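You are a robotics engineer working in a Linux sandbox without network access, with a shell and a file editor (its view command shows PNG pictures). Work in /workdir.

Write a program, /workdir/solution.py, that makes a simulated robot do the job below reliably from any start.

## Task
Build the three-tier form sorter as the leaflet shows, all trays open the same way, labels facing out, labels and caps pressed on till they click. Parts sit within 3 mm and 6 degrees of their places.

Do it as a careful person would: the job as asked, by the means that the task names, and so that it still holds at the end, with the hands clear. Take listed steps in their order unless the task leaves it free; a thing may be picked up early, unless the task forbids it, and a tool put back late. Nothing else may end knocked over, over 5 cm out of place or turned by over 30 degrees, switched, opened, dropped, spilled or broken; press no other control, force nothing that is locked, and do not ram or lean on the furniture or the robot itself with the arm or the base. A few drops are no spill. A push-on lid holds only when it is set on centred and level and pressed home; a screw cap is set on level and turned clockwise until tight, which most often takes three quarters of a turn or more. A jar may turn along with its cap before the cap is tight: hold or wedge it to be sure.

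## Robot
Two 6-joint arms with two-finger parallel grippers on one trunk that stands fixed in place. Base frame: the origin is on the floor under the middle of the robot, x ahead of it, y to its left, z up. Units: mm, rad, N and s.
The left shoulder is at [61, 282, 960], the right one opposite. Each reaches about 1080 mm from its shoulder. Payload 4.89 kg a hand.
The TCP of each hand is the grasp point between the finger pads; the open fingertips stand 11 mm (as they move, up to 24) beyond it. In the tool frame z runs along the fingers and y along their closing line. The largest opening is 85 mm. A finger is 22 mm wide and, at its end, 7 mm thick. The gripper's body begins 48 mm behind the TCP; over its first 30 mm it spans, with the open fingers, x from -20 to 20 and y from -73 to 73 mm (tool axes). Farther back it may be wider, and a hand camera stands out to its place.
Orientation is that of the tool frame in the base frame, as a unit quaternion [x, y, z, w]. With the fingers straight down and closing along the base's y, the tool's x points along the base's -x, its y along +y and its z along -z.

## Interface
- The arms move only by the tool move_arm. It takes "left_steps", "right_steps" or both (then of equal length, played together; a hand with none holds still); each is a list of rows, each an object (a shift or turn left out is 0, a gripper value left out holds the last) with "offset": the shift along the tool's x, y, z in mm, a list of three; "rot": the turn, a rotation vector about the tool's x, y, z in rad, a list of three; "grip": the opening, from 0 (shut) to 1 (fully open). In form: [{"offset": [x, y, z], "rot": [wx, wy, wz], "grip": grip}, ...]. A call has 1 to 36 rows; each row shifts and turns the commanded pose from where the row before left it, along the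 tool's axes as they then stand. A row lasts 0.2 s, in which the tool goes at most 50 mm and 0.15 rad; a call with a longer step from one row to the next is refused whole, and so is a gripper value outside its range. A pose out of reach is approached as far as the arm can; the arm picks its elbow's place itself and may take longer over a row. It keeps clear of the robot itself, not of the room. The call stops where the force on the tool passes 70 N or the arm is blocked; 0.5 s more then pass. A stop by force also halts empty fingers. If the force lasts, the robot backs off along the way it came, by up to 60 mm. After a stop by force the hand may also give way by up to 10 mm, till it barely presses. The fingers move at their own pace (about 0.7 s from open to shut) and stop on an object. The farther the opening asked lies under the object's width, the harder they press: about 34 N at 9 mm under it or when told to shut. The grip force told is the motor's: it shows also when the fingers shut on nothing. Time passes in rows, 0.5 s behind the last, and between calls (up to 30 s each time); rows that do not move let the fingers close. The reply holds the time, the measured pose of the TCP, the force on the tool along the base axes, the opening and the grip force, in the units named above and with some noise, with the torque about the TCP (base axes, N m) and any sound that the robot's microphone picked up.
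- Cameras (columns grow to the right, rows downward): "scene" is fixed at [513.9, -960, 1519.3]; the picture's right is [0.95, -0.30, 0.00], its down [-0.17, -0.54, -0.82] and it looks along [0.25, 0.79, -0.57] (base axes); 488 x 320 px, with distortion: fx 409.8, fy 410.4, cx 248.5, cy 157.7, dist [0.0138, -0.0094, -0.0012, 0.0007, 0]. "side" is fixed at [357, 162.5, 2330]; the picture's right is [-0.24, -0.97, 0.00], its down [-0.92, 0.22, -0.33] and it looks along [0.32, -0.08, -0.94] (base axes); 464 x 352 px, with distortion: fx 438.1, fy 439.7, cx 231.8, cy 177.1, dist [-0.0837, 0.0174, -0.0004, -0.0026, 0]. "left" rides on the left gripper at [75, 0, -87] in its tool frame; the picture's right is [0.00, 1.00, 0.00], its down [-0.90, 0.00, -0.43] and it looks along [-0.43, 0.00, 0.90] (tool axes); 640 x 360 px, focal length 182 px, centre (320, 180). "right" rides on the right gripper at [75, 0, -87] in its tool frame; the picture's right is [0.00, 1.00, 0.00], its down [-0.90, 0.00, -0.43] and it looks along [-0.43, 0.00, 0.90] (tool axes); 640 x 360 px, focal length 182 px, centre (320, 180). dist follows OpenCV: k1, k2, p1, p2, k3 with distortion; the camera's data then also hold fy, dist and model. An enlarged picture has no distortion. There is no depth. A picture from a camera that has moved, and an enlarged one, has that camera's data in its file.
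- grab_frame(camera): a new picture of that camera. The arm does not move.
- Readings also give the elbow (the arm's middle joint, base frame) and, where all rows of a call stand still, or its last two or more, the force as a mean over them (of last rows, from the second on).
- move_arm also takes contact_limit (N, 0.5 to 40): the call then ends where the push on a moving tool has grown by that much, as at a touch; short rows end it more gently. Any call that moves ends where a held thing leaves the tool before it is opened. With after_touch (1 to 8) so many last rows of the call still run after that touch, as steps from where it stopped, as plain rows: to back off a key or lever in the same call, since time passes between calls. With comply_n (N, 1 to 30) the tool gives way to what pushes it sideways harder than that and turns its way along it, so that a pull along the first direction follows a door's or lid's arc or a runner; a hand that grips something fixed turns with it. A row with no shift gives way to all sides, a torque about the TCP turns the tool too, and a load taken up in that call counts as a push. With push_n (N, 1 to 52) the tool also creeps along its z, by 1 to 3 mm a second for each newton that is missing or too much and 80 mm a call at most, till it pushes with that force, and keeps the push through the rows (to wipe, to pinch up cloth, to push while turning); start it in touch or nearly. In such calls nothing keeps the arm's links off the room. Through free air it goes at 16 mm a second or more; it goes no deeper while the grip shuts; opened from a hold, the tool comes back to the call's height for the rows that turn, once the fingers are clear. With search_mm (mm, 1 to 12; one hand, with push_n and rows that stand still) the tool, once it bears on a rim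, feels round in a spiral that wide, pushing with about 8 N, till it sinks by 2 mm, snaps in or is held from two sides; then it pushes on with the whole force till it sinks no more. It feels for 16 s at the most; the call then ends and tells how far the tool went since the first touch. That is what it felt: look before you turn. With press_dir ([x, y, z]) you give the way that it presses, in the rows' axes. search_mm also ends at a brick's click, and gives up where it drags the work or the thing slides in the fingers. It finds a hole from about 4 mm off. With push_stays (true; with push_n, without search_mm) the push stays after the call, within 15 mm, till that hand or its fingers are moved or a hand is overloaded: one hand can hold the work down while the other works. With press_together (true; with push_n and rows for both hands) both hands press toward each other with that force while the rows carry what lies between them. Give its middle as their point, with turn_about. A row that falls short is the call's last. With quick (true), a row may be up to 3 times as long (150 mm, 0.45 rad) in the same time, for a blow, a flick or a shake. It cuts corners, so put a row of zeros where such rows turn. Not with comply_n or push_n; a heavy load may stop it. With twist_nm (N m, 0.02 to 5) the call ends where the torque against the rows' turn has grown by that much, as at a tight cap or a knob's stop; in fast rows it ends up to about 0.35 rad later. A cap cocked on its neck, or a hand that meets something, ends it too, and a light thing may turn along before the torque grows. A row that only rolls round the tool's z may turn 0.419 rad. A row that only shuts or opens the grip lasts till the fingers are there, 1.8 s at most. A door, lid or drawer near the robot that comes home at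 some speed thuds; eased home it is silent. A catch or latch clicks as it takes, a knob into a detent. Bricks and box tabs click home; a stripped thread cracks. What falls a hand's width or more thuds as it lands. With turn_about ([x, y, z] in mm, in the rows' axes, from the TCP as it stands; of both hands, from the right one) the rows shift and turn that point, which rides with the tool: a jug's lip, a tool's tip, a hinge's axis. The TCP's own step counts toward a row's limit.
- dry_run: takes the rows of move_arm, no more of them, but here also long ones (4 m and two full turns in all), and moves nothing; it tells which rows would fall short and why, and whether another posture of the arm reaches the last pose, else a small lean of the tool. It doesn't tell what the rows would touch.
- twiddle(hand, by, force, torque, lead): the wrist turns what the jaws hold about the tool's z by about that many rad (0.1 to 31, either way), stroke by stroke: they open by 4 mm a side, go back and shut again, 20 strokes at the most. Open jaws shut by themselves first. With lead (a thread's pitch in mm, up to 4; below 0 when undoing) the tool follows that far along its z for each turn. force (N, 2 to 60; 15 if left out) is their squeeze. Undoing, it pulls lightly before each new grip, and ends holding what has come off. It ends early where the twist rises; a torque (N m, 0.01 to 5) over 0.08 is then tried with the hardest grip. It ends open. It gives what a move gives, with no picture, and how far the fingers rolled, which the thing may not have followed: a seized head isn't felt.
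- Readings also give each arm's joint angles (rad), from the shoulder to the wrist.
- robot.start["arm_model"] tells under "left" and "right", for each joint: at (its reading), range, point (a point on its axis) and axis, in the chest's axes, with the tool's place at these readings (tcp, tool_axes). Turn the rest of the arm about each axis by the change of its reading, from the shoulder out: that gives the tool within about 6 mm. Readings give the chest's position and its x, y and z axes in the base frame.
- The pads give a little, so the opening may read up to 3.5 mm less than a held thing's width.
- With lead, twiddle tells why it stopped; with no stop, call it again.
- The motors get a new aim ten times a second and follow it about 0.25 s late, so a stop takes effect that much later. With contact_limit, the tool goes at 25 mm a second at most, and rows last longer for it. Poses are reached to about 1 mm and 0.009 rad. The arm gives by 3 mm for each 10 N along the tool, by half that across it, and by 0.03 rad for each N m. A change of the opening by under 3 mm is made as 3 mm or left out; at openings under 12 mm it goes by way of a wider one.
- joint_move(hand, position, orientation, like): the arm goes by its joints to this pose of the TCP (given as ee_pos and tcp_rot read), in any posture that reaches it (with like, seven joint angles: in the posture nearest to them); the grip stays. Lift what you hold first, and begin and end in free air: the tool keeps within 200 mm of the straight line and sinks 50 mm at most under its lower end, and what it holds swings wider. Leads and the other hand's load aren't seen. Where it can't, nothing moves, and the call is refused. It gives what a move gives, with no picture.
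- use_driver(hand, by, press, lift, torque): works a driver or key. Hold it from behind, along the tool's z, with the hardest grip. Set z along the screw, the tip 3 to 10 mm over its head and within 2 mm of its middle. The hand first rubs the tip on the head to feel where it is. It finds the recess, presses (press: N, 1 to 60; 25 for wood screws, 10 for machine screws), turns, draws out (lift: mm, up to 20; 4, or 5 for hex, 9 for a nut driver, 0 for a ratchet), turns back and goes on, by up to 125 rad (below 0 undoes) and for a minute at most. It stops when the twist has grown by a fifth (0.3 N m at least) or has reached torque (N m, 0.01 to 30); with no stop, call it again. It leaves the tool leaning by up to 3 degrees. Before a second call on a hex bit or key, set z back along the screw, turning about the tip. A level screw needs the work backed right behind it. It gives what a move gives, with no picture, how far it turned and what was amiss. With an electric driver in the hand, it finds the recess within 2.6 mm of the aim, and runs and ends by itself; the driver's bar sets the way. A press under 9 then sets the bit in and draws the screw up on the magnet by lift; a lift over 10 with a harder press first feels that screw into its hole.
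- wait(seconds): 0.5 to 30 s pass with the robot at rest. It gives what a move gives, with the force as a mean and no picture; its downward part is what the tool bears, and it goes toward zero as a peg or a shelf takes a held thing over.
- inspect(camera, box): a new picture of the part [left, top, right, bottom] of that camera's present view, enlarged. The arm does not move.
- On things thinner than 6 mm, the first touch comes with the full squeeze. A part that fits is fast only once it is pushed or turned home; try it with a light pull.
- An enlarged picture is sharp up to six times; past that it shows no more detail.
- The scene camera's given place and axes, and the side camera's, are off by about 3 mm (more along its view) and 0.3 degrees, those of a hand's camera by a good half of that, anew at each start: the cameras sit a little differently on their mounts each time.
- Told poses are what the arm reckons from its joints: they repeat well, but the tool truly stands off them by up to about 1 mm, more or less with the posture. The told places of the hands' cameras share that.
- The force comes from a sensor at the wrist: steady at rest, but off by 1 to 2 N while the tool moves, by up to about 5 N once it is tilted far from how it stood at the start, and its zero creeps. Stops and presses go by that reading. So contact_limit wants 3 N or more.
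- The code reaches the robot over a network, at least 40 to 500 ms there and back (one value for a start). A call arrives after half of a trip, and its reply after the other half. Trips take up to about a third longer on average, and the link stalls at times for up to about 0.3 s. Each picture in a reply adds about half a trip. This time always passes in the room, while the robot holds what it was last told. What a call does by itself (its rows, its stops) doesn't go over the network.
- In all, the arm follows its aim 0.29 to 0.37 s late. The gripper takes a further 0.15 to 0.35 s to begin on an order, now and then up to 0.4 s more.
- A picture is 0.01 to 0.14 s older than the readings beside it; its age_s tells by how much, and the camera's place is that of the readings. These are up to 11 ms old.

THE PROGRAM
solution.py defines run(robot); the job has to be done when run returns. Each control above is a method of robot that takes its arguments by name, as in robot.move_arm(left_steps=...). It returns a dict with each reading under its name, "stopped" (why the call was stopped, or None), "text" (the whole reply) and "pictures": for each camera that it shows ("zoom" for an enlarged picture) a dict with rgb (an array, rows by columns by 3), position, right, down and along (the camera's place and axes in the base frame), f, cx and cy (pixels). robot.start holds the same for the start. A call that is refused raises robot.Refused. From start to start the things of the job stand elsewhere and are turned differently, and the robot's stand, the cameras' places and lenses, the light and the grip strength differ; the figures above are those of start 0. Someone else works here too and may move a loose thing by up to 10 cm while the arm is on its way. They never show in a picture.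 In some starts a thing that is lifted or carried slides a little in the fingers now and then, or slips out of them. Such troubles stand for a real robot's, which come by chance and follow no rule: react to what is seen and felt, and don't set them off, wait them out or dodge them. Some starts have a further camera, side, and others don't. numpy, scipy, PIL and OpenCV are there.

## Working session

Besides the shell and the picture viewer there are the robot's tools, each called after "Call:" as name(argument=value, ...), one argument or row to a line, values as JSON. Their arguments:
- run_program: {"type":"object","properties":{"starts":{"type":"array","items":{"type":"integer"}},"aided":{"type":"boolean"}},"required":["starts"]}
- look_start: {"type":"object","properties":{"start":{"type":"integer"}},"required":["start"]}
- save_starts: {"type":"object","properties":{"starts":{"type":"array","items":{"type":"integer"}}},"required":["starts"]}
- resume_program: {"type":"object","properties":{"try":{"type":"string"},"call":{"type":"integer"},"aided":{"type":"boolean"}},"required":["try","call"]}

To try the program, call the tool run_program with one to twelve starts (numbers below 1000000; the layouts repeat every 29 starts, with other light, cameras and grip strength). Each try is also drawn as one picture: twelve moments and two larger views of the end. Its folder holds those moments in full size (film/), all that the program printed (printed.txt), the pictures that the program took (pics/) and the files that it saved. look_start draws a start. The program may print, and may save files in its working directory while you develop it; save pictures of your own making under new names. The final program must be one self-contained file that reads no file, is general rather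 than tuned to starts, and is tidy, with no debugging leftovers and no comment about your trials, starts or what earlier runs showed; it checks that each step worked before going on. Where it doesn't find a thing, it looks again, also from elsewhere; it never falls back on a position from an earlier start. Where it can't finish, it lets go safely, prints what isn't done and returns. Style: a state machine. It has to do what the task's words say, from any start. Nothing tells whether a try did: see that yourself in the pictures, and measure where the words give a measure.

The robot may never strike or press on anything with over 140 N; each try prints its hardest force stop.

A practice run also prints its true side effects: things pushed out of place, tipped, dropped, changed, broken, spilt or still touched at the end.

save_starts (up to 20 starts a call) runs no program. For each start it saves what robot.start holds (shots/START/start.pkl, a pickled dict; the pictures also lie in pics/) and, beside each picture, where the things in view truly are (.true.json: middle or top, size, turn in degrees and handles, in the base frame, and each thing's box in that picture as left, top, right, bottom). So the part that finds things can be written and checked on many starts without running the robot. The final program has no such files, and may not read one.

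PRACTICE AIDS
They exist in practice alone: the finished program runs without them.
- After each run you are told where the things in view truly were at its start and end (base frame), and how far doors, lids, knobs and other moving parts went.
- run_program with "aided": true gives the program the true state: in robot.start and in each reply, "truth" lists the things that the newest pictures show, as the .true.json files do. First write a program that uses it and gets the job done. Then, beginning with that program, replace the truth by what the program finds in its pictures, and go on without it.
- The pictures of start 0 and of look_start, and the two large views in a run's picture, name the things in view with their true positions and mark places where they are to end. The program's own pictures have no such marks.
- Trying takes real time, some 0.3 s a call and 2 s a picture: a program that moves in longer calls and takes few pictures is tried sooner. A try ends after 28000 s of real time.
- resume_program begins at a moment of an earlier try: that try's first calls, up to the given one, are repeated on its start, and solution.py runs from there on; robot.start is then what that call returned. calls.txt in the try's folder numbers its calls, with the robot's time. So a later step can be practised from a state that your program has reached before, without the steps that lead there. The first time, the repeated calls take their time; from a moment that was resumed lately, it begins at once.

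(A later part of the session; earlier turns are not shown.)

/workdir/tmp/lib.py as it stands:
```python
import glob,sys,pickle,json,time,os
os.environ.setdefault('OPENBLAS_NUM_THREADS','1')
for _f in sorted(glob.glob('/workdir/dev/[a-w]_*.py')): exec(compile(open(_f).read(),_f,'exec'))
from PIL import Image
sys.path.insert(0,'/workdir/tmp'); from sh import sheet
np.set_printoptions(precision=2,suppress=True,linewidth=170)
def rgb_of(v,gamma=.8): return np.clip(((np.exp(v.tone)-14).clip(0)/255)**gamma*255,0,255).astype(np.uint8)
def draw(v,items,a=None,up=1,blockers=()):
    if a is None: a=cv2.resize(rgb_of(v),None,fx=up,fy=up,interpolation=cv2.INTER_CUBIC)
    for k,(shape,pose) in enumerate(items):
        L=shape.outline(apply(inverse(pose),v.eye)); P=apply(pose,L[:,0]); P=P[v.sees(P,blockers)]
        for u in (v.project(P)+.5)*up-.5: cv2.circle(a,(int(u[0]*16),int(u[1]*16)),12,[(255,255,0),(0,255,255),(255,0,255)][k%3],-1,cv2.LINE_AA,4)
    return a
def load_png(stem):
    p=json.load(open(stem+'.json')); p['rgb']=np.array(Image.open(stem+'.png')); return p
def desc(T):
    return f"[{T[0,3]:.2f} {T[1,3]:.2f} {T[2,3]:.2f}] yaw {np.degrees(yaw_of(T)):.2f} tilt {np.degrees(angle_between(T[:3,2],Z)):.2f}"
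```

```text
truly, at the end (base frame, mm): blue form tray middle [816.0, 8.0, 758.0], turned -91.0 degrees; riser middle [730.0, 101.0, 872.0], turned 128.0 degrees; riser middle [905.0, -85.0, 872.0], turned 148.0 degrees; riser middle [729.0, 101.0, 796.0], turned 95.0 degrees; riser middle [909.0, 97.0, 796.0], turned 150.0 degrees; green form tray middle [817.0, 8.0, 834.0], turned -91.0 degrees; riser middle [722.0, -47.0, 757.0], turned 75.0 degrees; riser middle [909.0, 97.0, 872.0], turned 29.0 degrees; riser middle [905.0, -85.0, 796.0], turned -71.0 degrees; riser middle [725.0, -81.0, 796.0], turned 28.0 degrees; red form tray middle [803.0, -232.0, 766.0], turned -93.0 degrees; divider middle [793.0, -432.0, 768.0], turned -3.0 degrees; blue label clip middle [702.0, 11.0, 766.0], turned -91.0 degrees; green label clip middle [702.0, 11.0, 842.0], turned -91.0 degrees; red label clip middle [732.0, 437.0, 754.0], turned 24.0 degrees; corner cap middle [956.0, 226.0, 749.0], turned -49.0 degrees
Setback: injected drop
The blue label has slipped out of the left hand
Setback: injected drop
The blue label has slipped out of the left hand
Done: blue label
Done: rear left riser on the blue tray
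Done: rear right riser on the blue tray
Setback: injected drop
The riser has slipped out of the left hand
Done: front left riser on the blue tray
Setback: injected drop
The riser has slipped out of the right hand
Setback: the riser is not seen in its seat
Setback: the riser was not gripped as meant
Done: front right riser on the blue tray
Done: green tray
Done: green label
Done: rear left riser on the green tray
Done: rear right riser on the green tray
Done: front left riser on the green tray
Not done: front right riser on the green tray, red tray, divider, red label, rear left cap on the red tray, rear right cap on the red tray, front left cap on the red tray, front right cap on the red tray

start 74: the program ran to its end; ended at 2993 s after 832 calls; force stops 0; side effects: none; picture: runs/031_start74/film.png
truly, at the start (base frame, mm): blue form tray middle [851.0, -68.0, 758.0], turned -95.0 degrees; riser middle [719.0, 339.0, 784.0], turned -93.0 degrees; riser middle [675.0, -428.0, 784.0], turned -96.0 degrees; riser middle [765.0, 337.0, 784.0], turned -93.0 degrees; riser middle [949.0, 326.0, 784.0], turned -93.0 degrees; green form tray middle [825.0, 183.0, 766.0], turned -93.0 degrees; riser middle [721.0, -433.0, 784.0], turned -96.0 degrees; riser middle [811.0, 334.0, 784.0], turned -93.0 degrees; riser middle [904.0, -453.0, 784.0], turned -96.0 degrees; riser middle [767.0, -438.0, 784.0], turned -96.0 degrees; red form tray middle [805.0, -291.0, 766.0], turned -96.0 degrees; divider middle [784.0, -490.0, 768.0], turned -6.0 degrees; blue label clip middle [1039.0, 225.0, 746.0], turned 38.0 degrees; green label clip middle [723.0, 398.0, 754.0], turned 112.0 degrees; red label clip middle [868.0, 379.0, 754.0], turned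 -91.0 degrees; corner cap middle [981.0, 277.0, 749.0], turned -47.0 degrees
truly, at the end (base frame, mm): blue form tray middle [852.0, -68.0, 758.0], turned -95.0 degrees; riser middle [949.0, 14.0, 872.0], turned -51.0 degrees; riser middle [934.0, -166.0, 872.0], turned 145.0 degrees; riser middle [770.0, 30.0, 796.0], turned 105.0 degrees; riser middle [949.0, 15.0, 796.0], turned 141.0 degrees; green form tray middle [852.0, -68.0, 834.0], turned -95.0 degrees; riser middle [755.0, -151.0, 796.0], turned -114.0 degrees; riser middle [1018.0, 103.0, 747.0], turned -30.0 degrees; riser middle [934.0, -166.0, 796.0], turned -74.0 degrees; riser middle [763.0, -169.0, 747.0], turned 85.0 degrees; red form tray middle [808.0, -291.0, 766.0], turned -101.0 degrees; divider middle [784.0, -491.0, 768.0], turned -6.0 degrees; blue label clip middle [737.0, -59.0, 766.0], turned -95.0 degrees; green label clip middle [738.0, -59.0, 842.0], turned 85.0 degrees; red label clip middle [868.0, 379.0, 754.0], turned -91.0 degrees; corner cap middle [981.0, 277.0, 749.0], turned -47.0 degrees
Setback: injected drop
The blue label has slipped out of the left hand
Setback: the blue label was not gripped as meant
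Setback: injected drop
The blue label has slipped out of the left hand
Done: blue label
Done: rear left riser on the blue tray
Done: rear right riser on the blue tray
Done: front left riser on the blue tray
Setback: injected drop
The riser has slipped out of the right hand
Done: front right riser on the blue tray
Done: green tray
Done: green label
Setback: the left arm fell short: stopped in row 32 (left hand): the held thing left the tool; the commanded pose is now the measured one
The riser has slipped out of the left hand
Setback: the riser was not gripped as meant
Setback: injected drop
The riser has slipped out of the left hand
Done: rear left riser on the green tray
Setback: the right arm finds no free way
Setback: the right arm finds no free way
Setback: the right arm finds no free way
Setback: the right arm finds no free way
Done: rear right riser on the green tray
Setback: the riser was not gripped as meant
Setback: no way is found to take the front left riser on the green tray
Setback: no way is found to take the front left riser on the green tray
Setback: no way is found to take the front left riser on the green tray
Setback: no way is found to take the front left riser on the green tray
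Setback: no way is found to take the front left riser on the green tray
Setback: no way is found to take the front left riser on the green tray
Setback: no way is found to take the front left riser on the green tray
Setback: no way is found to take the front left riser on the green tray
Setback: no way is found to take the front left riser on the green tray
Setback: no way is found to take the front left riser on the green tray
Setback: no way is found to take the front left riser on the green tray
Setback: no way is found to take the front left riser on the green tray
Not done: front left riser on the green tray, front right riser on the green tray, red tray, divider, red label, rear left cap on the red tray, rear right cap on the red tray, front left cap on the red tray, front right cap on the red tray
```

```bash
cd /workdir && cat tmp/lg.sh; tmp/lg.sh 031_start71 0 110 170
```

```text
#!/bin/bash
# lg.sh run from to
awk -v a=$2 -v b=$3 '$1>=a && $1<=b' /workdir/runs/$1/log.txt | grep -v "force on the tool changed by" | sed -e 's/ cpu=[0-9]*//' -e 's/; the commanded pose.*//' -e 's/  */ /g' | cut -c1-${4:-190}
 0 == survey t=0
 4 gains left [106.0 101.0 94.0] 0.97
 6 gains right [111.0 101.0 91.0] 0.97
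 10 facing 0.96
 12 facing 1.73
 14 facing 1.71
 22 stock riser <701.8 -363.2 784.1 x[ 1. 0.03 -0. ] z[ 0. -0. 1.]> 0.84 358 1.00
 22 stock riser <747.7 -362.1 784.1 x[ 1. 0.03 -0. ] z[ 0. -0. 1.]> 0.88 460 1.00
 22 stock riser <793.7 -360.9 784.0 x[ 1. 0.03 -0. ] z[ 0. -0. 1.]> 0.84 537 1.00
 22 stock riser <931.8 -357.3 783.9 x[ 1. 0.03 -0. ] z[ 0. -0. 1.]> 0.84 257 1.00
 22 stock cap <839.8 -359.7 771.2 x[ 1. 0.03 -0. ] z[ 0. -0. 1.]> 0.86 393 0.97
 22 stock cap <885.8 -358.5 771.1 x[ 1. 0.03 -0. ] z[ 0. -0. 1.]> 0.86 243 0.98
 22 stock divider <818.1 -410.3 767.7 x[-0.03 1. 0. ] z[ 0. -0. 1.]> 0.97 447 1.00
 30 stock riser <661.2 405.9 784.0 x[ 1. 0.05 -0. ] z[0. 0. 1.]> 0.67 275 1.00
 30 stock riser <707.2 408.1 783.9 x[ 1. 0.05 -0. ] z[0. 0. 1.]> 0.64 407 1.00
 30 stock riser <753.2 410.0 784.0 x[ 1. 0.05 -0. ] z[0. 0. 1.]> 0.71 504 1.00
 30 stock riser <891.0 416.3 783.8 x[ 1. 0.05 -0. ] z[0. 0. 1.]> 0.69 324 1.00
 30 stock cap <796.0 415.9 770.9 x[ 1. 0.05 -0. ] z[0. 0. 1.]> 0.25 416 0.07
 30 stock cap <847.2 417.2 770.8 x[ 1. 0.05 -0. ] z[0. 0. 1.]> 0.26 291 0.07
 30 sighting blue label 4 [1004.1 450.8 748.6]
 30 sighting green label 6 [856.4 489.7 752.9]
 30 sighting red label 6 [709.4 496.3 748.4]
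 30 sighting cap 5 [791.6 381.7 756.0]
 30 sighting cap 2 [965.1 339.0 748.3]
 30 sighting cap 1 [686.8 118.2 783.5]
 30 sighting cap 1 [742.3 116.5 783.6]
 30 == choose t=44
 30 == examine t=44
 36 at home blue label [0.0 0.0 0.0] 0.00 0
 36 recognised blue label <1008.6 450.2 745.8 x[0. 0. 1.] z[-0.83 -0.56 0. ]> 2.82 0.49 True False
 36 == choose t=57
 36 plan blue label 2.96 8.25 inf 2.27
 36 move blue label left 2.96 57.60 False <1005.1 447.9 767.1 x[0.81 0.55 0.2 ] z[ 0.16 0.11 -0.98]> <743.1 268.5 756.8 x[-0. -0. 1.] z[1. 0.02 0. ]>
 36 == fetch t=57
 38 refit blue label [-0.9 0.2 0.1] [-0.001 0.002 0.001] 0.73 97 1.00
 41 gripped False [-0.4 -0.1 0.0] [-0.001 0.001 -0.002] 58.00 [-0.3 -0.7 0.2]
 42 == carry t=86
 44 in hand blue label [0.049 -0.012 0.184] [-0.0 0.001 0.0] 0.93 0.93 97
 44 == set_down t=93
 46 laid True [-0.7 -0.2 0.4] [0.002 0.003 0.005] [0.4 -0.7 2.0]
 48 == choose t=102
 48 plan blue label 3.44 1.54 4.98 1.99
 48 move blue label left 3.44 57.60 True <750.9 268.7 775.9 x[-0.71 -0.01 0.71] z[-0.71 -0.01 -0.71]> <904.0 21.3 765.7 x[-1. 0.06 0. ] z[-0. -0. 1.]>
 48 == fetch t=102
 50 refit blue label [-1.3 -0.6 0.3] [0.0 -0.001 0.004] 0.79 87 1.00
 53 gripped False [-0.049 0.045 -0.081] [0.003 -0.006 0.001] 58.00 [2.0 2.4 0.1]
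 54 == carry t=114
 56 in hand blue label [1.0 -0.1 -0.6] [-0.001 0.071 0.001] 0.65 0.89 96
 56 == line_up t=120
 59 refit blue tray [0.1 1.8 0.3] [-0.003 0.001 0.016] 0.43 373 1.00
 62 refit blue tray [5.5 -2.5 0.0] [-0.0 -0.0 0.013] 0.48 111 1.00
 62 in hand blue label [-1.5 0.0 -0.1] [-0.007 -0.016 -0.005] 0.72 0.78 261
 62 == insert t=128
 63 over [-0.1 0.3 13.2] [-0.002 0.001 0.005] [-0.5 -0.5 -0.2]
 64 down False [0.2 0.4 -8.0] [0.001 0.001 -0.003] [-0.6 0.1 0.2]
 65 SETBACK the blue label does not go in 
 65 == recover t=135
 66 == carry t=137
 69 in hand blue label [0.161 0.007 -0.112] [-0.001 -0.002 0.001] 0.77 0.77 97
 69 == line_up t=143
 72 refit blue tray [3.7 1.5 1.0] [-0.001 -0.001 -0.007] 0.49 389 1.00
 76 refit blue tray [-2.0 -1.2 -0.1] [-0.0 0.0 0.012] 0.34 56 1.00
 76 in hand blue label [-0.076 0.003 -0.093] [0.001 -0.008 -0.003] 0.74 0.74 97
 76 == insert t=152
 77 over [0.4 0.4 12.9] [-0.003 -0.005 0.004] [-1.0 -0.1 0.0]
 78 down False [-0.7 0.2 -8.6] [0.006 0.004 -0.003] [-1.1 -0.5 -0.7]
 79 SETBACK the blue label does not go in 
 79 == recover t=159
 82 refit blue tray [-0.2 -0.7 0.0] [-0.0 0.0 0.007] 0.56 172 1.00
 82 == carry t=164
 85 in hand blue label [0.4 0.0 -0.0] [-0.0 -0.028 0.0] 0.64 0.91 97
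 85 == line_up t=170
 88 refit blue tray [2.2 0.4 1.1] [0.0 -0.001 -0.004] 0.50 387 1.00
 92 refit blue tray [-2.2 -1.2 -0.1] [-0.0 -0.0 0.003] 0.38 51 1.00
 92 in hand blue label [-0.3 0.0 -0.1] [0.0 -0.01 -0.002] 0.80 0.80 97
 92 == insert t=180
 93 over [-0.1 0.1 12.0] [0.006 0.001 0.002] [-1.2 0.4 0.2]
 94 down False [0.1 0.2 -7.4] [-0.005 0.001 0.001] [-0.6 0.1 0.0]
 95 SETBACK the blue label does not go in 
 95 == recover t=187
 96 == carry t=188
 100 in hand blue label [2.3 0.2 -0.7] [-0.005 0.064 -0.001] 0.71 0.92 95
 100 == line_up t=196
 103 refit blue tray [5.3 -0.6 1.0] [0.0 -0.002 -0.005] 0.54 386 1.00
 106 refit blue tray [-3.5 -1.0 -0.1] [-0.0 0.0 0.003] 0.45 76 1.00
 106 in hand blue label [7.5 -0.4 -0.7] [-0.0 0.048 0.001] 0.41 0.70 284
 106 == insert t=204
 107 over [-0.1 0.7 13.5] [-0.001 -0.006 -0.003] [-0.7 0.0 -0.6]
 108 down False [0.7 -0.1 -8.9] [0.0 0.003 0.006] [-1.1 0.6 0.6]
 109 SETBACK the blue label does not go in 
 109 == recover t=211
 110 == carry t=212
```

```bash
cd /workdir && cat dev/f_find.py
```

```text
# ---------------------------------------------------- finding things in views

LEAFLET = np.array([(0, -213, 0), (0, 213, 0), (0, 213, 303), (0, -213, 303)], float)
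LEAFLET_LEAN = 0.52


def level_grid(origin, xs, ys, z):
    x, y = np.meshgrid(xs, ys, indexing="ij")
    return apply(origin, np.stack([x, y, np.full(x.shape, float(z))], -1))


def find_table(views, level):
    """The frame at the table's front left corner, x toward the back."""
    grid = level_grid(np.eye(4), np.arange(300, 1300, 4), np.arange(-1000, 1100, 4), level)
    wood = sum(view.shows("wood", grid) for view in views) > 0
    labels, _ = ndimage.label(ndimage.binary_opening(wood, iterations=2))
    top = labels == np.bincount(labels[labels > 0], minlength=1).argmax()
    if not 20000 < top.sum() < 90000:
        raise Setback("the table's top is not seen")
    rim = grid[top & ~ndimage.binary_erosion(top)]

    def straightest(direction, sign):
        along = sign * rim @ direction
        counts, bins = np.histogram(along, np.arange(along.max() - 150, along.max() + 4, 2))
        counts = np.convolve(counts, np.ones(3), "same")
        return counts.max(), sign * (bins[counts.argmax()] + 1)

    yaw = max(np.arange(-0.35, 0.35, 0.003), key=lambda a: straightest(turn(Z * a)[:, 0], -1)[0])
    R = turn(Z * yaw)
    return frame(R @ (straightest(R[:, 0], -1)[1], straightest(R[:, 1], 1)[1], level), R)


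def paper_edge(views, table, depths, length):
    """The frame on the table where wood gives way to paper along a line of this length."""
    xs, ys = np.arange(depths[0] - 90, depths[1] + 90, 3.0), np.arange(-1190, -10, 3.0)
    grid = level_grid(table, xs, ys, 0)
    paper = np.ones(grid.shape[:2], np.float32)
    for view in views:
        tone = view.read(view.tone, view.project(grid))
        pale = np.clip(1 - (tone[..., 0] - tone[..., 2]) / view.warmth, 0, 0.7)
        paper = np.where(view.sees(grid.reshape(-1, 3)).reshape(paper.shape), np.minimum(paper, pale), paper)
    rise = np.maximum(np.roll(paper, -3, 0) - np.roll(paper, 3, 0), 0) * (np.roll(paper, -3, 0) < 1)
    best = (0.0,)
    for yaw in np.arange(-0.3, 0.3, 0.015):
        along = np.arange(-length / 2, length / 2, 9.0)
        line = np.rint(np.outer(along, (-math.sin(yaw), math.cos(yaw))) / 3).astype(int)
        worth = sum(np.roll(rise, -step, (0, 1)) for step in line)[30:-30]
        i, j = np.unravel_index(worth.argmax(), worth.shape)
        best = max(best, (worth[i, j], xs[i + 30], ys[j], yaw))
    return table @ flat_frame(best[1], best[2], 0, best[3])


def find_backdrop(views, table, depth):
    """The wall, the leaflet that leans behind this depth, and the boxes behind it, as bodies."""
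    foot = paper_edge(views, table, (depth, depth + 150), np.ptp(LEAFLET[:, 1]))
    leaflet = fit(Shape(paths=[LEAFLET], pitch=8), foot @ frame(R=turn(Y * LEAFLET_LEAN)), views,
                  (5, 22, 0, 0, 0, 0.02), axes=foot[:3, :3]).pose
    behind = (inverse(table) @ foot)[0, 3] + 60
    boxes = (inverse(table) @ paper_edge(views, table, (behind, behind + 160), 300))[0, 3]
    return [(Shape([[(-900, 900), (0, 100), (-700, 1500)]], pitch=5000), table),
            (Shape([np.column_stack([LEAFLET[0] - 4, LEAFLET[2] + (150, 4, 8)])], pitch=1000), leaflet),
            (Shape([[(boxes - 12, 800), (-1200, 0), (0, 260)]], pitch=5000), table)]


def tray_facing(pose, views, bodies):
    """The tray's pose with the high wall at the back, or None if its ends aren't told apart."""
    def edged(view, x, z):
        rim = Shape(paths=[[(x, side * 20, z), (x, side * 66, z)] for side in (-1, 1)])
        strength = edge_table(rim, pose, [view], bodies, pose[:3, 3], 3.0, 4)[1].max(1)
        return np.mean(strength ** 2 / (strength ** 2 + EDGE ** 2)) if len(strength) > 15 else np.nan

    higher = np.nansum([sign * (edged(view, sign * 115.5, TRAY_HEIGHT) - edged(view, sign * 115.5, LIP_HEIGHT))
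                        for view in views for sign in (-1, 1)])
    note("facing", higher)
    return pose @ flat_frame(0, 0, 0, np.pi * (higher < 0)) if abs(higher) > 0.4 else None


def find_tray(part, views, level):
    """A level tray whose floor lies at this height, either way round."""
    grid = level_grid(np.eye(4), np.arange(400, 1300, 3), np.arange(-900, 900, 3), level + 22)
    best = Fit(None, 0.0, 0)
    for view in views:
        labels, count = ndimage.label(ndimage.binary_opening(view.shows(part.colour, grid), iterations=3))
        for label in range(1, count + 1):
            cells = grid[labels == label][:, :2].astype(np.float32)
            if not 20000 < 9 * len(cells) < 75000:
                continue
            (x, y), (length, width), angle = cv2.minAreaRect(cells)
            guess = flat_frame(x, y, level, math.radians(angle + (90 if width > length else 0)))
            rough = fit(part.shape, guess, views, (14, 14, 1, 0, 0, 0.1))
            found = fit(part.shape, rough.pose, views, (3, 3, 0.3, 0, 0, 0.02))
            best = max(best, found, key=lambda each: each.share)
    return best.pose if best.share > 0.35 else None


def find_rack(views, table, middle, side):
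    """The packing board on one side of the base tray, by the risers that stand in its rail."""
    level = table[2, 3] + RAIL_TOP + 42
    tops = np.array([view.on_level(uv, level) for view in views
                     for uv in view.blobs("pale", level, 0, 25, 260)]).reshape(-1, 3)
    across = side * (tops - middle) @ table[:3, 1]
    tops = tops[(across > 200) & (across < 560)]
    best, guess = 0.0, None
    for top, slot, yaw in itertools.product(tops, RAIL_RISERS, np.arange(-0.3, 0.3, 0.015)):
        along = turn(Z * yaw) @ table[:3, 0]
        places = top + np.outer(np.array(RAIL_RISERS) - slot, along)
        near = np.exp(-((places[:, None] - tops) ** 2).sum(2) / 50).sum(1)
        if np.sqrt(near).sum() > best:
            best = np.sqrt(near).sum()
            guess = flat_frame(*(top - slot * along)[:2], table[2, 3], yaw + yaw_of(table))
    return guess if best > 2.6 else None


def grain(size):
    """How much coarser than for a small part the search for a thing of this size may be."""
    return max(1.0, size / 36)


class Silhouette:
    """The patch of a colour near a point as one view has it, on a plane of small cells."""

    effort = 0, 14

    def __init__(self, view, colour, point, size, bodies, convex):
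        self.eye, self.depth = view.eye, np.linalg.norm(point - view.eye)
        self.axes = axes_from(point - view.eye, view.camera[:3, 1])
        self.cell, self.convex = grain(size), convex
        self.half = int(size / self.cell + 14)
        steps = self.cell * np.arange(-self.half, self.half + 1.0)
        plane = level_grid(frame(point, self.axes), steps, steps, 0)
        uv = view.project(plane)
        hidden = ~view.sees(view.on_level(uv, point[2] + 2).reshape(-1, 3), bodies)
        past_table = in_sight(view.on_level(uv, TABLE_HEIGHT - 5).reshape(-1, 3), view.eye, bodies)
        blocked = (hidden | past_table & (colour == "black")).reshape(uv.shape[:2])
        mask = ndimage.binary_opening(view.shows(colour, plane) & ~blocked, iterations=1 if convex else 2)
        labels, count = ndimage.label(mask)
        weight = np.exp(-(steps[:, None] ** 2 + steps ** 2) / size ** 2)
        self.area, self.middle = 0, point
        if count:
            mask = labels == 1 + np.argmax(ndimage.sum(weight, labels, range(1, count + 1)))
            if convex:
                hull = cv2.convexHull(np.argwhere(mask)[:, ::-1].astype(np.int32))
                mask = cv2.fillConvexPoly(np.zeros(mask.shape, np.uint8), hull, 1) > 0
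            mask = ndimage.binary_fill_holes(mask)
            self.area, self.middle = mask.sum(), plane[mask].mean(0)
        around = ndimage.binary_dilation(mask, iterations=9) & ~ndimage.binary_dilation(mask, iterations=3)
        self.worth = np.zeros(mask.shape, np.float32)
        if self.area and (around & ~blocked).any():
            tone = view.read(view.tone, uv)
            tone = tone + 1.2 * (tone - tone.mean(2, keepdims=True))
            own = np.median(tone[ndimage.binary_erosion(mask, iterations=2) | (mask & (self.area < 150))], 0)
            contrast = np.median(tone[around & ~blocked], 0) - own
            worth = np.clip((0.42 - (tone - own) @ contrast / (contrast @ contrast + 1e-3)) / 0.15, -1, 1)
            worth = np.where(ndimage.binary_dilation(mask, iterations=3), worth, np.minimum(worth, 0))
            core = ndimage.binary_erosion(ndimage.binary_dilation(mask, iterations=3), iterations=5)
            worth = np.where(mask if convex else core, 1.0, worth) * ~blocked
            self.worth[:] = worth.T / max(worth[worth > 0].sum(), 190)

    def scores(self, shape, poses):
        """How well the shape covers the patch and no more, in each of the poses."""
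        corners = []
        for piece in [np.vstack(shape.pieces)] if self.convex else shape.pieces:
            v = (placed(poses, piece) - self.eye) @ self.axes
            cells = self.depth / self.cell * v[..., :2] / v[..., 2:] + self.half
            corners.append(np.rint(16 * cells).astype(np.int32))
        scores = []
        for candidate in zip(*corners):
            canvas = np.zeros_like(self.worth)
            for points in candidate:
                cv2.fillConvexPoly(canvas, cv2.convexHull(points), 1.0, cv2.LINE_4, 4)
            scores.append(np.vdot(canvas, self.worth))
        return np.array(scores)


class Edges:
    """The edges in one view that no known body accounts for, as a field of doubled directions."""

    effort = -4, 80

    def __init__(self, view, point, size, bodies):
        self.view, scale = view, view.scale(point)
        tone = view.tone + 1.7 * (view.tone - view.tone.mean(2, keepdims=True))
        tone = cv2.GaussianBlur(tone, (0, 0), 0.3 * scale)
        down, right = np.gradient(tone, axis=(0, 1))
        field = ((down - 1j * right) ** 2).mean(2)
        field /= np.abs(field) + EDGE ** 2
        grid = np.stack(np.meshgrid(np.arange(4, view.width, 8), np.arange(4, view.height, 8)), -1)
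        free = in_sight(view.eye + 150 * view.rays(grid.reshape(-1, 2)), view.eye, view.blockers)
        free = cv2.erode(free.reshape(grid.shape[:2]).astype(np.uint8), None)
        free = cv2.resize(free, (view.width, view.height))
        for shape, pose in bodies:
            lines = shape.outline(apply(inverse(pose), view.eye))
            lines = lines[view.sees(apply(pose, lines[:, 0]), [body for body in bodies if body[1] is not pose])]
            ends = view.project(apply(pose, lines[:, :1] + lines[:, 1:] * [[-4], [4]]))
            cv2.polylines(free, list(np.rint(ends).astype(np.int32)), False, 0, int(1 + 3.5 * scale))
        field = (np.dstack([field.real, field.imag]) * free[..., None]).astype(np.float32)
        self.field = cv2.GaussianBlur(field, (0, 0), 1.1 * grain(size) * scale)
        self.density = cv2.GaussianBlur(np.linalg.norm(field, axis=2) ** 2, (0, 0), 0.3 * size * scale)

    def wealth(self, points):
        """How rich in such edges the picture is round each point."""
        uv = self.view.project(points)
        return self.view.read(self.density, uv) * self.view.inside(uv)

    def scores(self, shape, poses):
        """How well the shape's lines lie on the edges, in each of the poses."""
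        scores = []
        for first in range(0, len(poses), 3000):
            points, along = shape.sketches(poses[first:first + 3000], self.view.eye)
            uv = self.view.project(points)
            way = unit(self.view.project(points + along) - uv)
            field = self.view.read(self.field, uv)
            match = field[..., 0] * (2 * way[..., 0] ** 2 - 1) + field[..., 1] * 2 * way.prod(-1)
            scores.append((match * self.view.inside(uv)).mean(1))
        return 1.6 * np.concatenate(scores)


def crossing(outlines, point):
    """Where the rays through the middles of the patches meet."""
    A, b = 0.01 * np.eye(3), 0.01 * point
    for outline in outlines:
        ray = unit(outline.middle - outline.eye)
        across = np.eye(3) - np.outer(ray, ray)
        A, b = A + across, b + across @ outline.eye
    return np.linalg.solve(A, b)


def unlike(shape, poses, count, least):
    """The places in the list of the first poses whose turns set the shape apart by the least."""
    chosen = []
    for k, pose in enumerate(poses):
        points = (np.vstack(shape.pieces) - shape.middle) @ pose[:3, :3].T
        if all(shape.distance(points @ poses[j][:3, :3] + shape.middle).max() > least * grain(shape.size)
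               for j in chosen):
            chosen.append(k)
            if len(chosen) == count:
                break
    return chosen


def likely_poses(shape, poses, play, clues, bodies, count):
    """Those of the poses that suit the clues best, each moved within the play to suit them."""
    def suiting(poses):
        return np.mean([clue.scores(shape, poses) for clue in clues], 0)

    def worth(poses):
        sunk = -clearance(placed(poses, np.vstack(shape.pieces)), 0.0, bodies, 2.0)
        return suiting(poses) - 0.02 * np.maximum(sunk - 1.5, 0)

    rng = np.random.default_rng(2)
    poses = poses[np.argsort(-suiting(poses))[:300]]
    poses = poses[np.argsort(-worth(poses))]
    poses = poses[unlike(shape, poses, 2 * count, 3.0)]
    first, trials = clues[0].effort
    for width in 0.8 ** np.arange(first, 9):
        step = rng.normal(size=(len(poses), trials, 6)) * width * play
        step[:, 0] = 0
        tried = np.repeat(poses, trials, 0)
        tried[:, :3, 3] += step[..., :3].reshape(-1, 3)
        tried[:, :3, :3] = turn(step[..., 3:].reshape(-1, 3)) @ tried[:, :3, :3]
        poses = tried[trials * np.arange(len(poses)) + worth(tried).reshape(-1, trials).argmax(1)]
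    poses = poses[np.argsort(-worth(poses))]
    return poses[unlike(shape, poses, count, 1.8)]


def lying_poses(kind, spots, step):
    """A kind's poses at rest on each of the spots, turned round in steps."""
    turned = np.array([flat_frame(0, 0, 0, yaw) @ rest for rest in kind.rests
                       for yaw in np.arange(0, kind.period, step / math.sqrt(grain(kind.shape.size)))]
                      + kind.perches)
    poses = np.tile(turned, (len(spots), 1, 1))
    poses[:, :3, 3] += np.repeat(spots, len(turned), 0)
    return poses


def play_of(shape, flat):
    """How far a guess at a lying or leaning pose may be off."""
    shift, angle = 2 * grain(shape.size), 0.12
    return np.array((shift, shift, 0.4, 0.01, 0.01, angle) if flat else (shift,) * 3 + (angle,) * 3)


def prominence(shape, poses, clues):
    """How much better the shape suits the edges in each pose than one length before and behind it."""
    extent = shape.most - shape.least
    length = extent * (extent == extent.max())
    return np.mean([sum(weight * clue.scores(shape, poses @ frame(way * length))
                        for way, weight in ((0, 1), (-1, -0.5), (1, -0.5))) for clue in clues], 0)


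def spot_by_edges(part, spots, views, bodies):
    """The likeliest poses, each with its merit, of a part that lies over any of the spots."""
    shape = part.shape
    clues = [Edges(view, spots.mean(0), shape.size, bodies) for view in views]
    if shape.size > 50:
        spots = np.vstack([spots + lift * Z for lift in (0, 12, 24, 34)])
    heights = [5] + [1.6 * perch[2, 3] for perch in part.kind.perches]
    wealth = np.max([sum(clue.wealth(spots + height * Z) for clue in clues) for height in heights], 0)
    spots = spots[np.argsort(-wealth)[:2000]]
    poses = lying_poses(part.kind, spots, 0.17)
    poses = poses[np.argsort(-sum(clue.scores(shape, poses) for clue in clues))[:8000]]
    scores, found = prominence(shape, poses, clues), []
    for _ in range(5):
        pose = poses[scores.argmax()]
        scores[np.linalg.norm(poses[:, :3, 3] - pose[:3, 3], axis=1) < 0.7 * shape.size] = -9
        pose = likely_poses(shape, pose[None], play_of(shape, False), clues, bodies, 1)[0]
        pose, share, _ = fit(shape, pose, views, play_of(shape, False) / 2, bodies)
        found.append((share + 2 * prominence(shape, pose[None], clues)[0], pose))
    return sorted(found, key=lambda each: -each[0])


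def find_shoved(shape, pose, views, bodies):
    """Where a large flat-lying body has been shoved from this pose; None if it has not been."""
    steps, spread = np.arange(-133, 134, 7), (5, 5, 0.3, 0, 0, 0.03)
    turned = np.array([pose @ flat_frame(0, 0, 0, yaw) for yaw in np.arange(-0.6, 0.61, 0.04)])
    poses = np.concatenate([frame((x, y, 0)) @ turned for x in steps for y in steps])
    clues = [Edges(view, pose[:3, 3], 100, bodies) for view in views]
    likeliest = likely_poses(shape, poses, np.array((2, 2, 0, 0, 0, 0.01)), clues, [], 4)
    found = max((fit(shape, guess, views, spread, bodies) for guess in likeliest), key=lambda each: each.share)
    unmoved = fit(shape, pose, views, np.array(spread) / 4, bodies)
    note("shoved", found.pose[:3, 3] - pose[:3, 3], found.share, unmoved.share, found.count)
    return found.pose if gap_between(found.pose, pose)[0] > 5 and found.share > unmoved.share + 0.12 else None


Guess = collections.namedtuple("Guess", "pose merit margin flat")


def silhouettes(part, point, spots, views, bodies):
    """A part's patches of colour near the point, and the point over the spots where they cross."""
    for _ in range(2):
        patches = [Silhouette(view, part.colour, point, part.shape.size, bodies, not part.shape.round)
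                   for view in views if view.sees(point[None])[0]]
        patches = [patch for patch in patches if patch.area > 80]
        point = crossing(patches, point)
        point[2] = max(point[2], spots[np.linalg.norm(spots - point, axis=1).argmin(), 2] + 3)
    return patches, point


def leaning_poses(shape, point, reach):
    """Poses of every turn at the point or, within a reach, many more round it with the top side up."""
    turns = Rotation.random(80000 if reach else 500, random_state=2).as_matrix()
    turns = turns[turns[:, 2, 2] > 0] if reach else turns
    poses = np.tile(np.eye(4), (len(turns), 1, 1))
    poses[:, :3, :3] = turns
    poses[:, :3, 3] = point - turns @ shape.middle + np.random.default_rng(2).normal(0, reach / 2, (len(turns), 3))
    return poses


def oddness(shape, pose, views, bodies):
    """What speaks against a pose: that the shape floats, lies inside other bodies or is hidden by them."""
    points = apply(pose, shape.points)
    gaps = clearance(np.vstack([points, apply(pose, np.vstack(shape.pieces))])[:, None], 0.0, bodies, 4.0)
    sunk = (gaps[:len(points)] < -2).mean()
    seen = np.mean([in_sight(points, view.eye, bodies) for view in views])
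    return 0.04 * max(abs(gaps.min()) - 1.5, 0) + 2 * max(sunk - 0.08, 0) + 2.5 * max(0.6 - seen, 0)


def identify(part, point, spots, views, bodies, by_colour):
    """How a loose part near the point lies, over one of the spots; a Guess, or None.

    It is told by its patch of colour or else by its edges, and a tray by both. The margin tells by
    how much the merit beats that of any quite different pose.
    """
    shape, by_edges = part.shape, not by_colour or part.shape.size > 100
    patches, point = silhouettes(part, point, spots, views, bodies) if by_colour else ([], point)
    if by_colour and len(patches) < 2:
        return None
    clues = [Edges(view, point, shape.size, bodies) for view in views if by_edges] + patches
    reach, away = min(0.55 * shape.size, 45) * by_edges, np.linalg.norm(spots[:, :2] - point[:2], axis=1)
    lying = lying_poses(part.kind, spots[away <= away.min() + 1.3 * reach], 0.15)
    searches = [(lying, True, 4), (leaning_poses(shape, point, reach), False, 6)] + [(lying, False, 3)] * by_edges
    guesses = []
    for poses, flat, count in searches:
        play = play_of(shape, flat)
        for pose in likely_poses(shape, poses, play, clues, bodies, count):
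            pose, share, _ = fit(shape, fit(shape, pose, views, play, bodies).pose, views, play / 2, bodies)
            suits = np.mean([patch.scores(shape, pose[None]) for patch in patches]
                            or prominence(shape, pose[None], clues))
            merit = share + 2 * suits + 0.08 * flat - oddness(shape, pose, views, bodies)
            guesses.append(Guess(pose, merit, 0.0, flat))
    guesses.sort(key=lambda guess: -guess.merit)
    rivals = unlike(shape, [guess.pose for guess in guesses], 2, 4.5)[1:]
    return guesses[0]._replace(margin=guesses[0].merit - (guesses[rivals[0]].merit if rivals else 0))


def label_facing(part, pose, views, bodies):
    """The label's pose with the slot down and the window in front, or None if these aren't seen."""
    def facing(normal, points):
        for view in views:
            frontal = unit(view.eye - pose[:3, 3]) @ pose[:3, :3] @ normal
            if frontal > 0.28 and view.sees(points.reshape(-1, 3), bodies).mean() > 0.9:
                yield view, frontal

    slot = window = 0.0
    ys = np.arange(-24, 25, 3)
    for sign in (-1, 1):
        grid = level_grid(pose, np.arange(-3, 4), ys, sign * part.shape.most[2])
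        for view, frontal in facing(sign * Z, grid):
            tone = view.read(view.tone, view.project(grid)).max(2)
            darker = np.median(tone[:, np.abs(ys) > 19], 1) - np.median(tone[:, np.abs(ys) < 13], 1)
            slot += sign * frontal * np.clip(darker.max() - 0.11, -0.09, 0.3)
        pane = apply(pose, [(6 * sign, y, z) for y in range(-20, 21, 4) for z in (-4, 0, 4)])
        for view, _ in facing(sign * X, pane):
            window += sign * (0.55 - view.shows(part.colour, pane).mean())
    if abs(slot) < 0.06 or abs(window) < 0.2:
        return None
    x, z = -np.sign(window), -np.sign(slot)
    return pose @ frame(R=np.diag([x, x * z, z]))


def clearance(points, radii, bodies, enough=60.0):
    """For each set of balls (n, m, 3), the least gap to the bodies, up to `enough`."""
    gaps = np.full(points.shape[:2], enough)
    radii = np.broadcast_to(radii, gaps.shape)
    low, high = points.min((0, 1)) - radii.max() - enough, points.max((0, 1)) + radii.max() + enough
    for shape, pose in bodies:
        middle = apply(pose, shape.middle)
        extent = np.abs(pose[:3, :3]) @ (shape.most - shape.middle)
        if (middle + extent < low).any() or (middle - extent > high).any():
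            continue
        near = points[..., 2] - radii < middle[2] + extent[2] + enough
        local = apply(inverse(pose), points[near])
        close = (np.abs(local - shape.middle) - (shape.most - shape.middle)).max(1) < radii[near] + enough
        near[near] = close
        gaps[near] = np.minimum(gaps[near], shape.distance(local[close]) - radii[near])
    return gaps.min(1)


def open_spots(bodies, point, radius, pitch):
    """Points in a grid round a point, each on the topmost surface of the bodies there."""
    half = int(radius)
    heights = np.zeros((2 * half + 1, 2 * half + 1), np.float32)
    pieces = [apply(pose, piece) for shape, pose in bodies for piece in shape.pieces]
    for piece in sorted(pieces, key=lambda piece: piece[:, 2].max()):
        corners = np.rint(piece[:, :2] - point[:2] + half).astype(np.int32)
        cv2.fillConvexPoly(heights, cv2.convexHull(corners), float(piece[:, 2].max()))
    rows, columns = np.nonzero(heights)
    wanted = ((rows - half) % pitch == 0) & ((columns - half) % pitch == 0)
    return np.column_stack([columns - half + point[0], rows - half + point[1], heights[rows, columns]])[wanted]
```

```bash
cd /workdir && cat tmp/kv.py | head -60; python3 tmp/kv.py runs/031_start71/k0010_tray.pkl runs/031_start71/k0012_tray.pkl
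```

```text
exec(open('/workdir/tmp/fake.py').read())
def note(*a): pass
def keep(*a,**k): pass
def _shape(b):
    s=Shape.__new__(Shape); s.__dict__.update(b[0]); return (s,b[1])
def kload(f):
    k=pickle.load(open(f,'rb'))
    k['views']=[View(dict(v,rgb=cv2.imdecode(v['jpg'],1)),v['camera'],[_shape(b) for b in v['blockers']]) for v in k['views']]
    k['bodies']=[_shape(b) for b in k['bodies']]; return k
def shape_of(name):
    return {'label':LABEL_SHAPE,'cap':CAP_SHAPE,'riser':RISER_SHAPE,'divider':DIVIDER_SHAPE,'tray':TOP_TRAY if 'red' in name else PLAIN_TRAY}[name.split()[-1]]
def kims(f,crop=False):
    k=kload(f); out=[]
    for v in k['views']:
        a=draw(v,[(shape_of(k['part']),k['pose'])] if k['pose'] is not None else [],blockers=k['bodies'])
        cv2.putText(a,f.split('/')[-2][4:]+' '+os.path.basename(f)[:-4],(135 if crop else 3,14),0,.5,(255,255,255),1)
        out.append(a[:,130:510] if crop else a)
    return out
if __name__=='__main__':
    a=sys.argv[1:]; crop=a[0]=='-c'; a=a[crop:]
    sheet([i for f in a for i in kims(f,crop)],'tmp/a.png',5 if crop else 3,320 if crop else 533)
```

View /workdir/tmp/a.png

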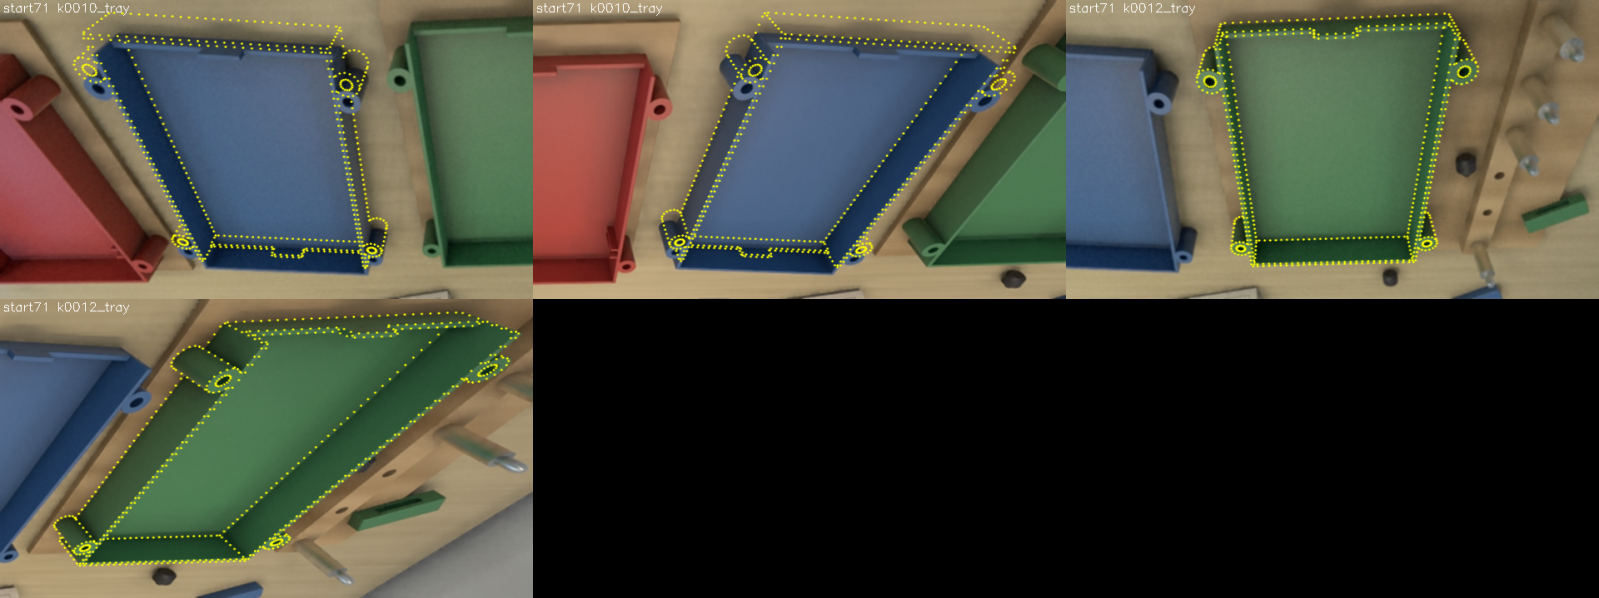

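```bash
cd /workdir && sed -n 148,242p dev/c_view.py; ls runs | awk -F_ '{print $1}' | uniq -c | tail -12; du -sh runs; df -h . | tail -1; cat tmp/fake.py | head -20
```

```text
# ------------------------------------------------- fitting shapes to edges

Fit = collections.namedtuple("Fit", "pose share count")
EDGE = 0.022
CHANCE = np.random.default_rng(1).uniform(-1, 1, (1500, 6))


def nudged(pose, step, axes, about):
    """The pose shifted by step[:3] and turned by step[3:] round a point, in the given axes."""
    R = turn(axes @ step[3:])
    return frame(about + axes @ step[:3] + R @ (pose[:3, 3] - about), R @ pose[:3, :3])


def edge_table(shape, pose, views, blockers, about, reach, count):
    """For each line point that is seen: how a change of pose moves it, and the edges near it."""
    rates, strengths = [np.zeros((0, 6))], [np.zeros((0, 2 * count + 1))]
    for view in views:
        lines = shape.outline(apply(inverse(pose), view.eye))
        points, along = apply(pose, lines[:, 0]), lines[:, 1] @ pose[:3, :3].T
        seen = view.sees(points, blockers)
        seen &= np.linalg.norm(np.cross(along, unit(points - view.eye)), axis=1) > 0.2
        if not seen.any():
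            continue
        points, uv = points[seen], view.project(points[seen])
        normal = unit(view.project(points + 0.1 * along[seen]) - uv)[:, ::-1] * (1, -1)
        spacing = max(1.0, reach * view.scale(points.mean(0)) / count)
        rate = np.stack([((view.project(points + 0.1 * e) - uv) * normal).sum(1)
                         for e in (X, Y, Z)], 1) / (0.1 * spacing)
        rates.append(np.hstack([rate, np.cross(points - about, rate)]))
        strengths.append(view.steps(uv, normal, count, spacing))
    return np.concatenate(rates), np.concatenate(strengths)


def nearest_edges(strength):
    """Offset and clearness of the likeliest edge in each row of the table."""
    count = strength.shape[1] // 2 - 1
    mid = strength[:, 1:-1]
    peak = (mid >= strength[:, :-2]) & (mid > strength[:, 2:])
    clear = peak * mid ** 2 / (mid ** 2 + EDGE ** 2)
    offsets = np.arange(-count, count + 1)
    best = (clear * np.exp(-0.5 * (offsets / count) ** 2)).argmax(1)
    row = np.arange(len(best))
    a, b, c = (strength[row, best + k] for k in range(3))
    fine = np.clip(0.5 * (a - c) / np.minimum(a - 2 * b + c, -1e-9), -0.5, 0.5)
    return offsets[best] + fine, clear[row, best]


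def best_step(rate, strength, spread):
    """The change of pose within the spread that lays the most lines on edges."""
    count = strength.shape[1] // 2
    thin = slice(None, None, 1 + len(rate) // 500)
    clear = strength[thin] ** 2 / (strength[thin] ** 2 + 4 * EDGE ** 2)
    row, best = np.arange(len(clear)), np.zeros(6)
    for width in (1.0, 0.35, 0.12):
        steps = np.vstack([best, best + width * spread * CHANCE])
        column = np.clip(np.rint(steps @ rate[thin].T) + count, 0, 2 * count).astype(int)
        worth = clear[row, column].mean(1) - 0.004 * ((steps / spread) ** 2).sum(1)
        best = steps[worth.argmax()]
    return best


def fit(shape, pose, views, spread, blockers=(), axes=np.eye(3), about=None):
    """Moves a shape onto the edges in the views.

    The spread tells how far the pose may be off: three shifts and three turns in the given axes.
    The result tells which share of the visible line points, of how many, lies on an edge.
    """
    spread = np.maximum(np.array(spread, float), 1e-6)
    about = apply(pose, shape.middle) if about is None else about
    basis = np.kron(np.eye(2), axes)
    reach = spread[:3].max() + min(shape.size, 100) * spread[3:].max()
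    total = np.zeros(6)

    def table(reach, count):
        rate, strength = edge_table(shape, nudged(pose, total, axes, about), views, blockers,
                                    about + axes @ total[:3], reach, count)
        return rate @ basis, strength

    for share in (1.0, 0.3):
        rate, strength = table(1.3 * share * reach, 16)
        if len(rate) < 8:
            return Fit(pose, 0.0, 0)
        total += best_step(rate, strength, share * spread)
    for count in (5, 4, 3, 3):
        rate, strength = table(0.0, count)
        offset, clear = nearest_edges(strength)
        step = np.zeros(6)
        for _ in range(4):
            weight = clear / (1 + (offset - rate @ step) ** 2 / (0.25 * count) ** 2)
            weight /= 1 + len(rate) / 60
            step = np.linalg.solve((rate.T * weight) @ rate + np.diag(1 / spread ** 2),
                                   (rate.T * weight) @ offset - total / spread ** 2)
        total += step
    on_edge = clear * (np.abs(offset - rate @ step) < 1.2)
    return Fit(nudged(pose, total, axes, about), on_edge.sum() / max(len(rate), 1), len(rate))
      1 019
     12 020
      6 021
     12 022
      1 023
      1 024
     12 025
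     12 027
      1 028
     12 029
     12 030
     12 031
12G	runs
/dev/vda        252G   13G   69G  16% /
exec(open('/workdir/tmp/lib.py').read())
class FakeRobot:
    def __init__(s,n): s.start=pickle.load(open(f'/workdir/shots/{n}/start.pkl','rb'))
def truth(n):
    T={}
    for f in glob.glob(f'/workdir/shots/{n}/pics/*.true.json'):
        for t in json.load(open(f))['things']: T[(t['name'],tuple(t['centre']))]=t
    return list(T.values())
def why(pl,p,pose=None):
    b=pl.bench; k=p.kind; B=b.obstacles(p); pose=p.pose if pose is None else pose
    tools=((pose@k.turns)[:,None]@k.holds).reshape(-1,4,4); W=np.tile(np.rint(k.widths),len(k.turns))
    h=pl.hand_costs(tools,W,B,SPARE); h0=pl.hand_costs(tools,W,b.ground[:1],SPARE); print('   hand ok',np.isfinite(h).sum(),'table only',np.isfinite(h0).sum(),'in table frame',(inverse(b.table)@pose)[:3,3].round())
    for a in pl.arms:
        q,room=a.kinematics.solve(tools); ok=np.isfinite(h0)&(room>.04)
        print('   ',a.hand,'reach',ok.sum(),'and hand',(ok&np.isfinite(h)).sum())
        for j,(sh,P) in enumerate(B):
            if ok.any():
                n1=(clearance(*a.link_balls(q[ok]),[(sh,P)],30.)<=0).sum(); n2=(~np.isfinite(pl.hand_costs(tools[ok],W[ok],[(sh,P)],SPARE))).sum()
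                if n1 or n2: print('      body',j,apply(P,sh.middle).round(),round(sh.size),'links',n1,'hand',n2)
def why2(pl,p,goal):
```

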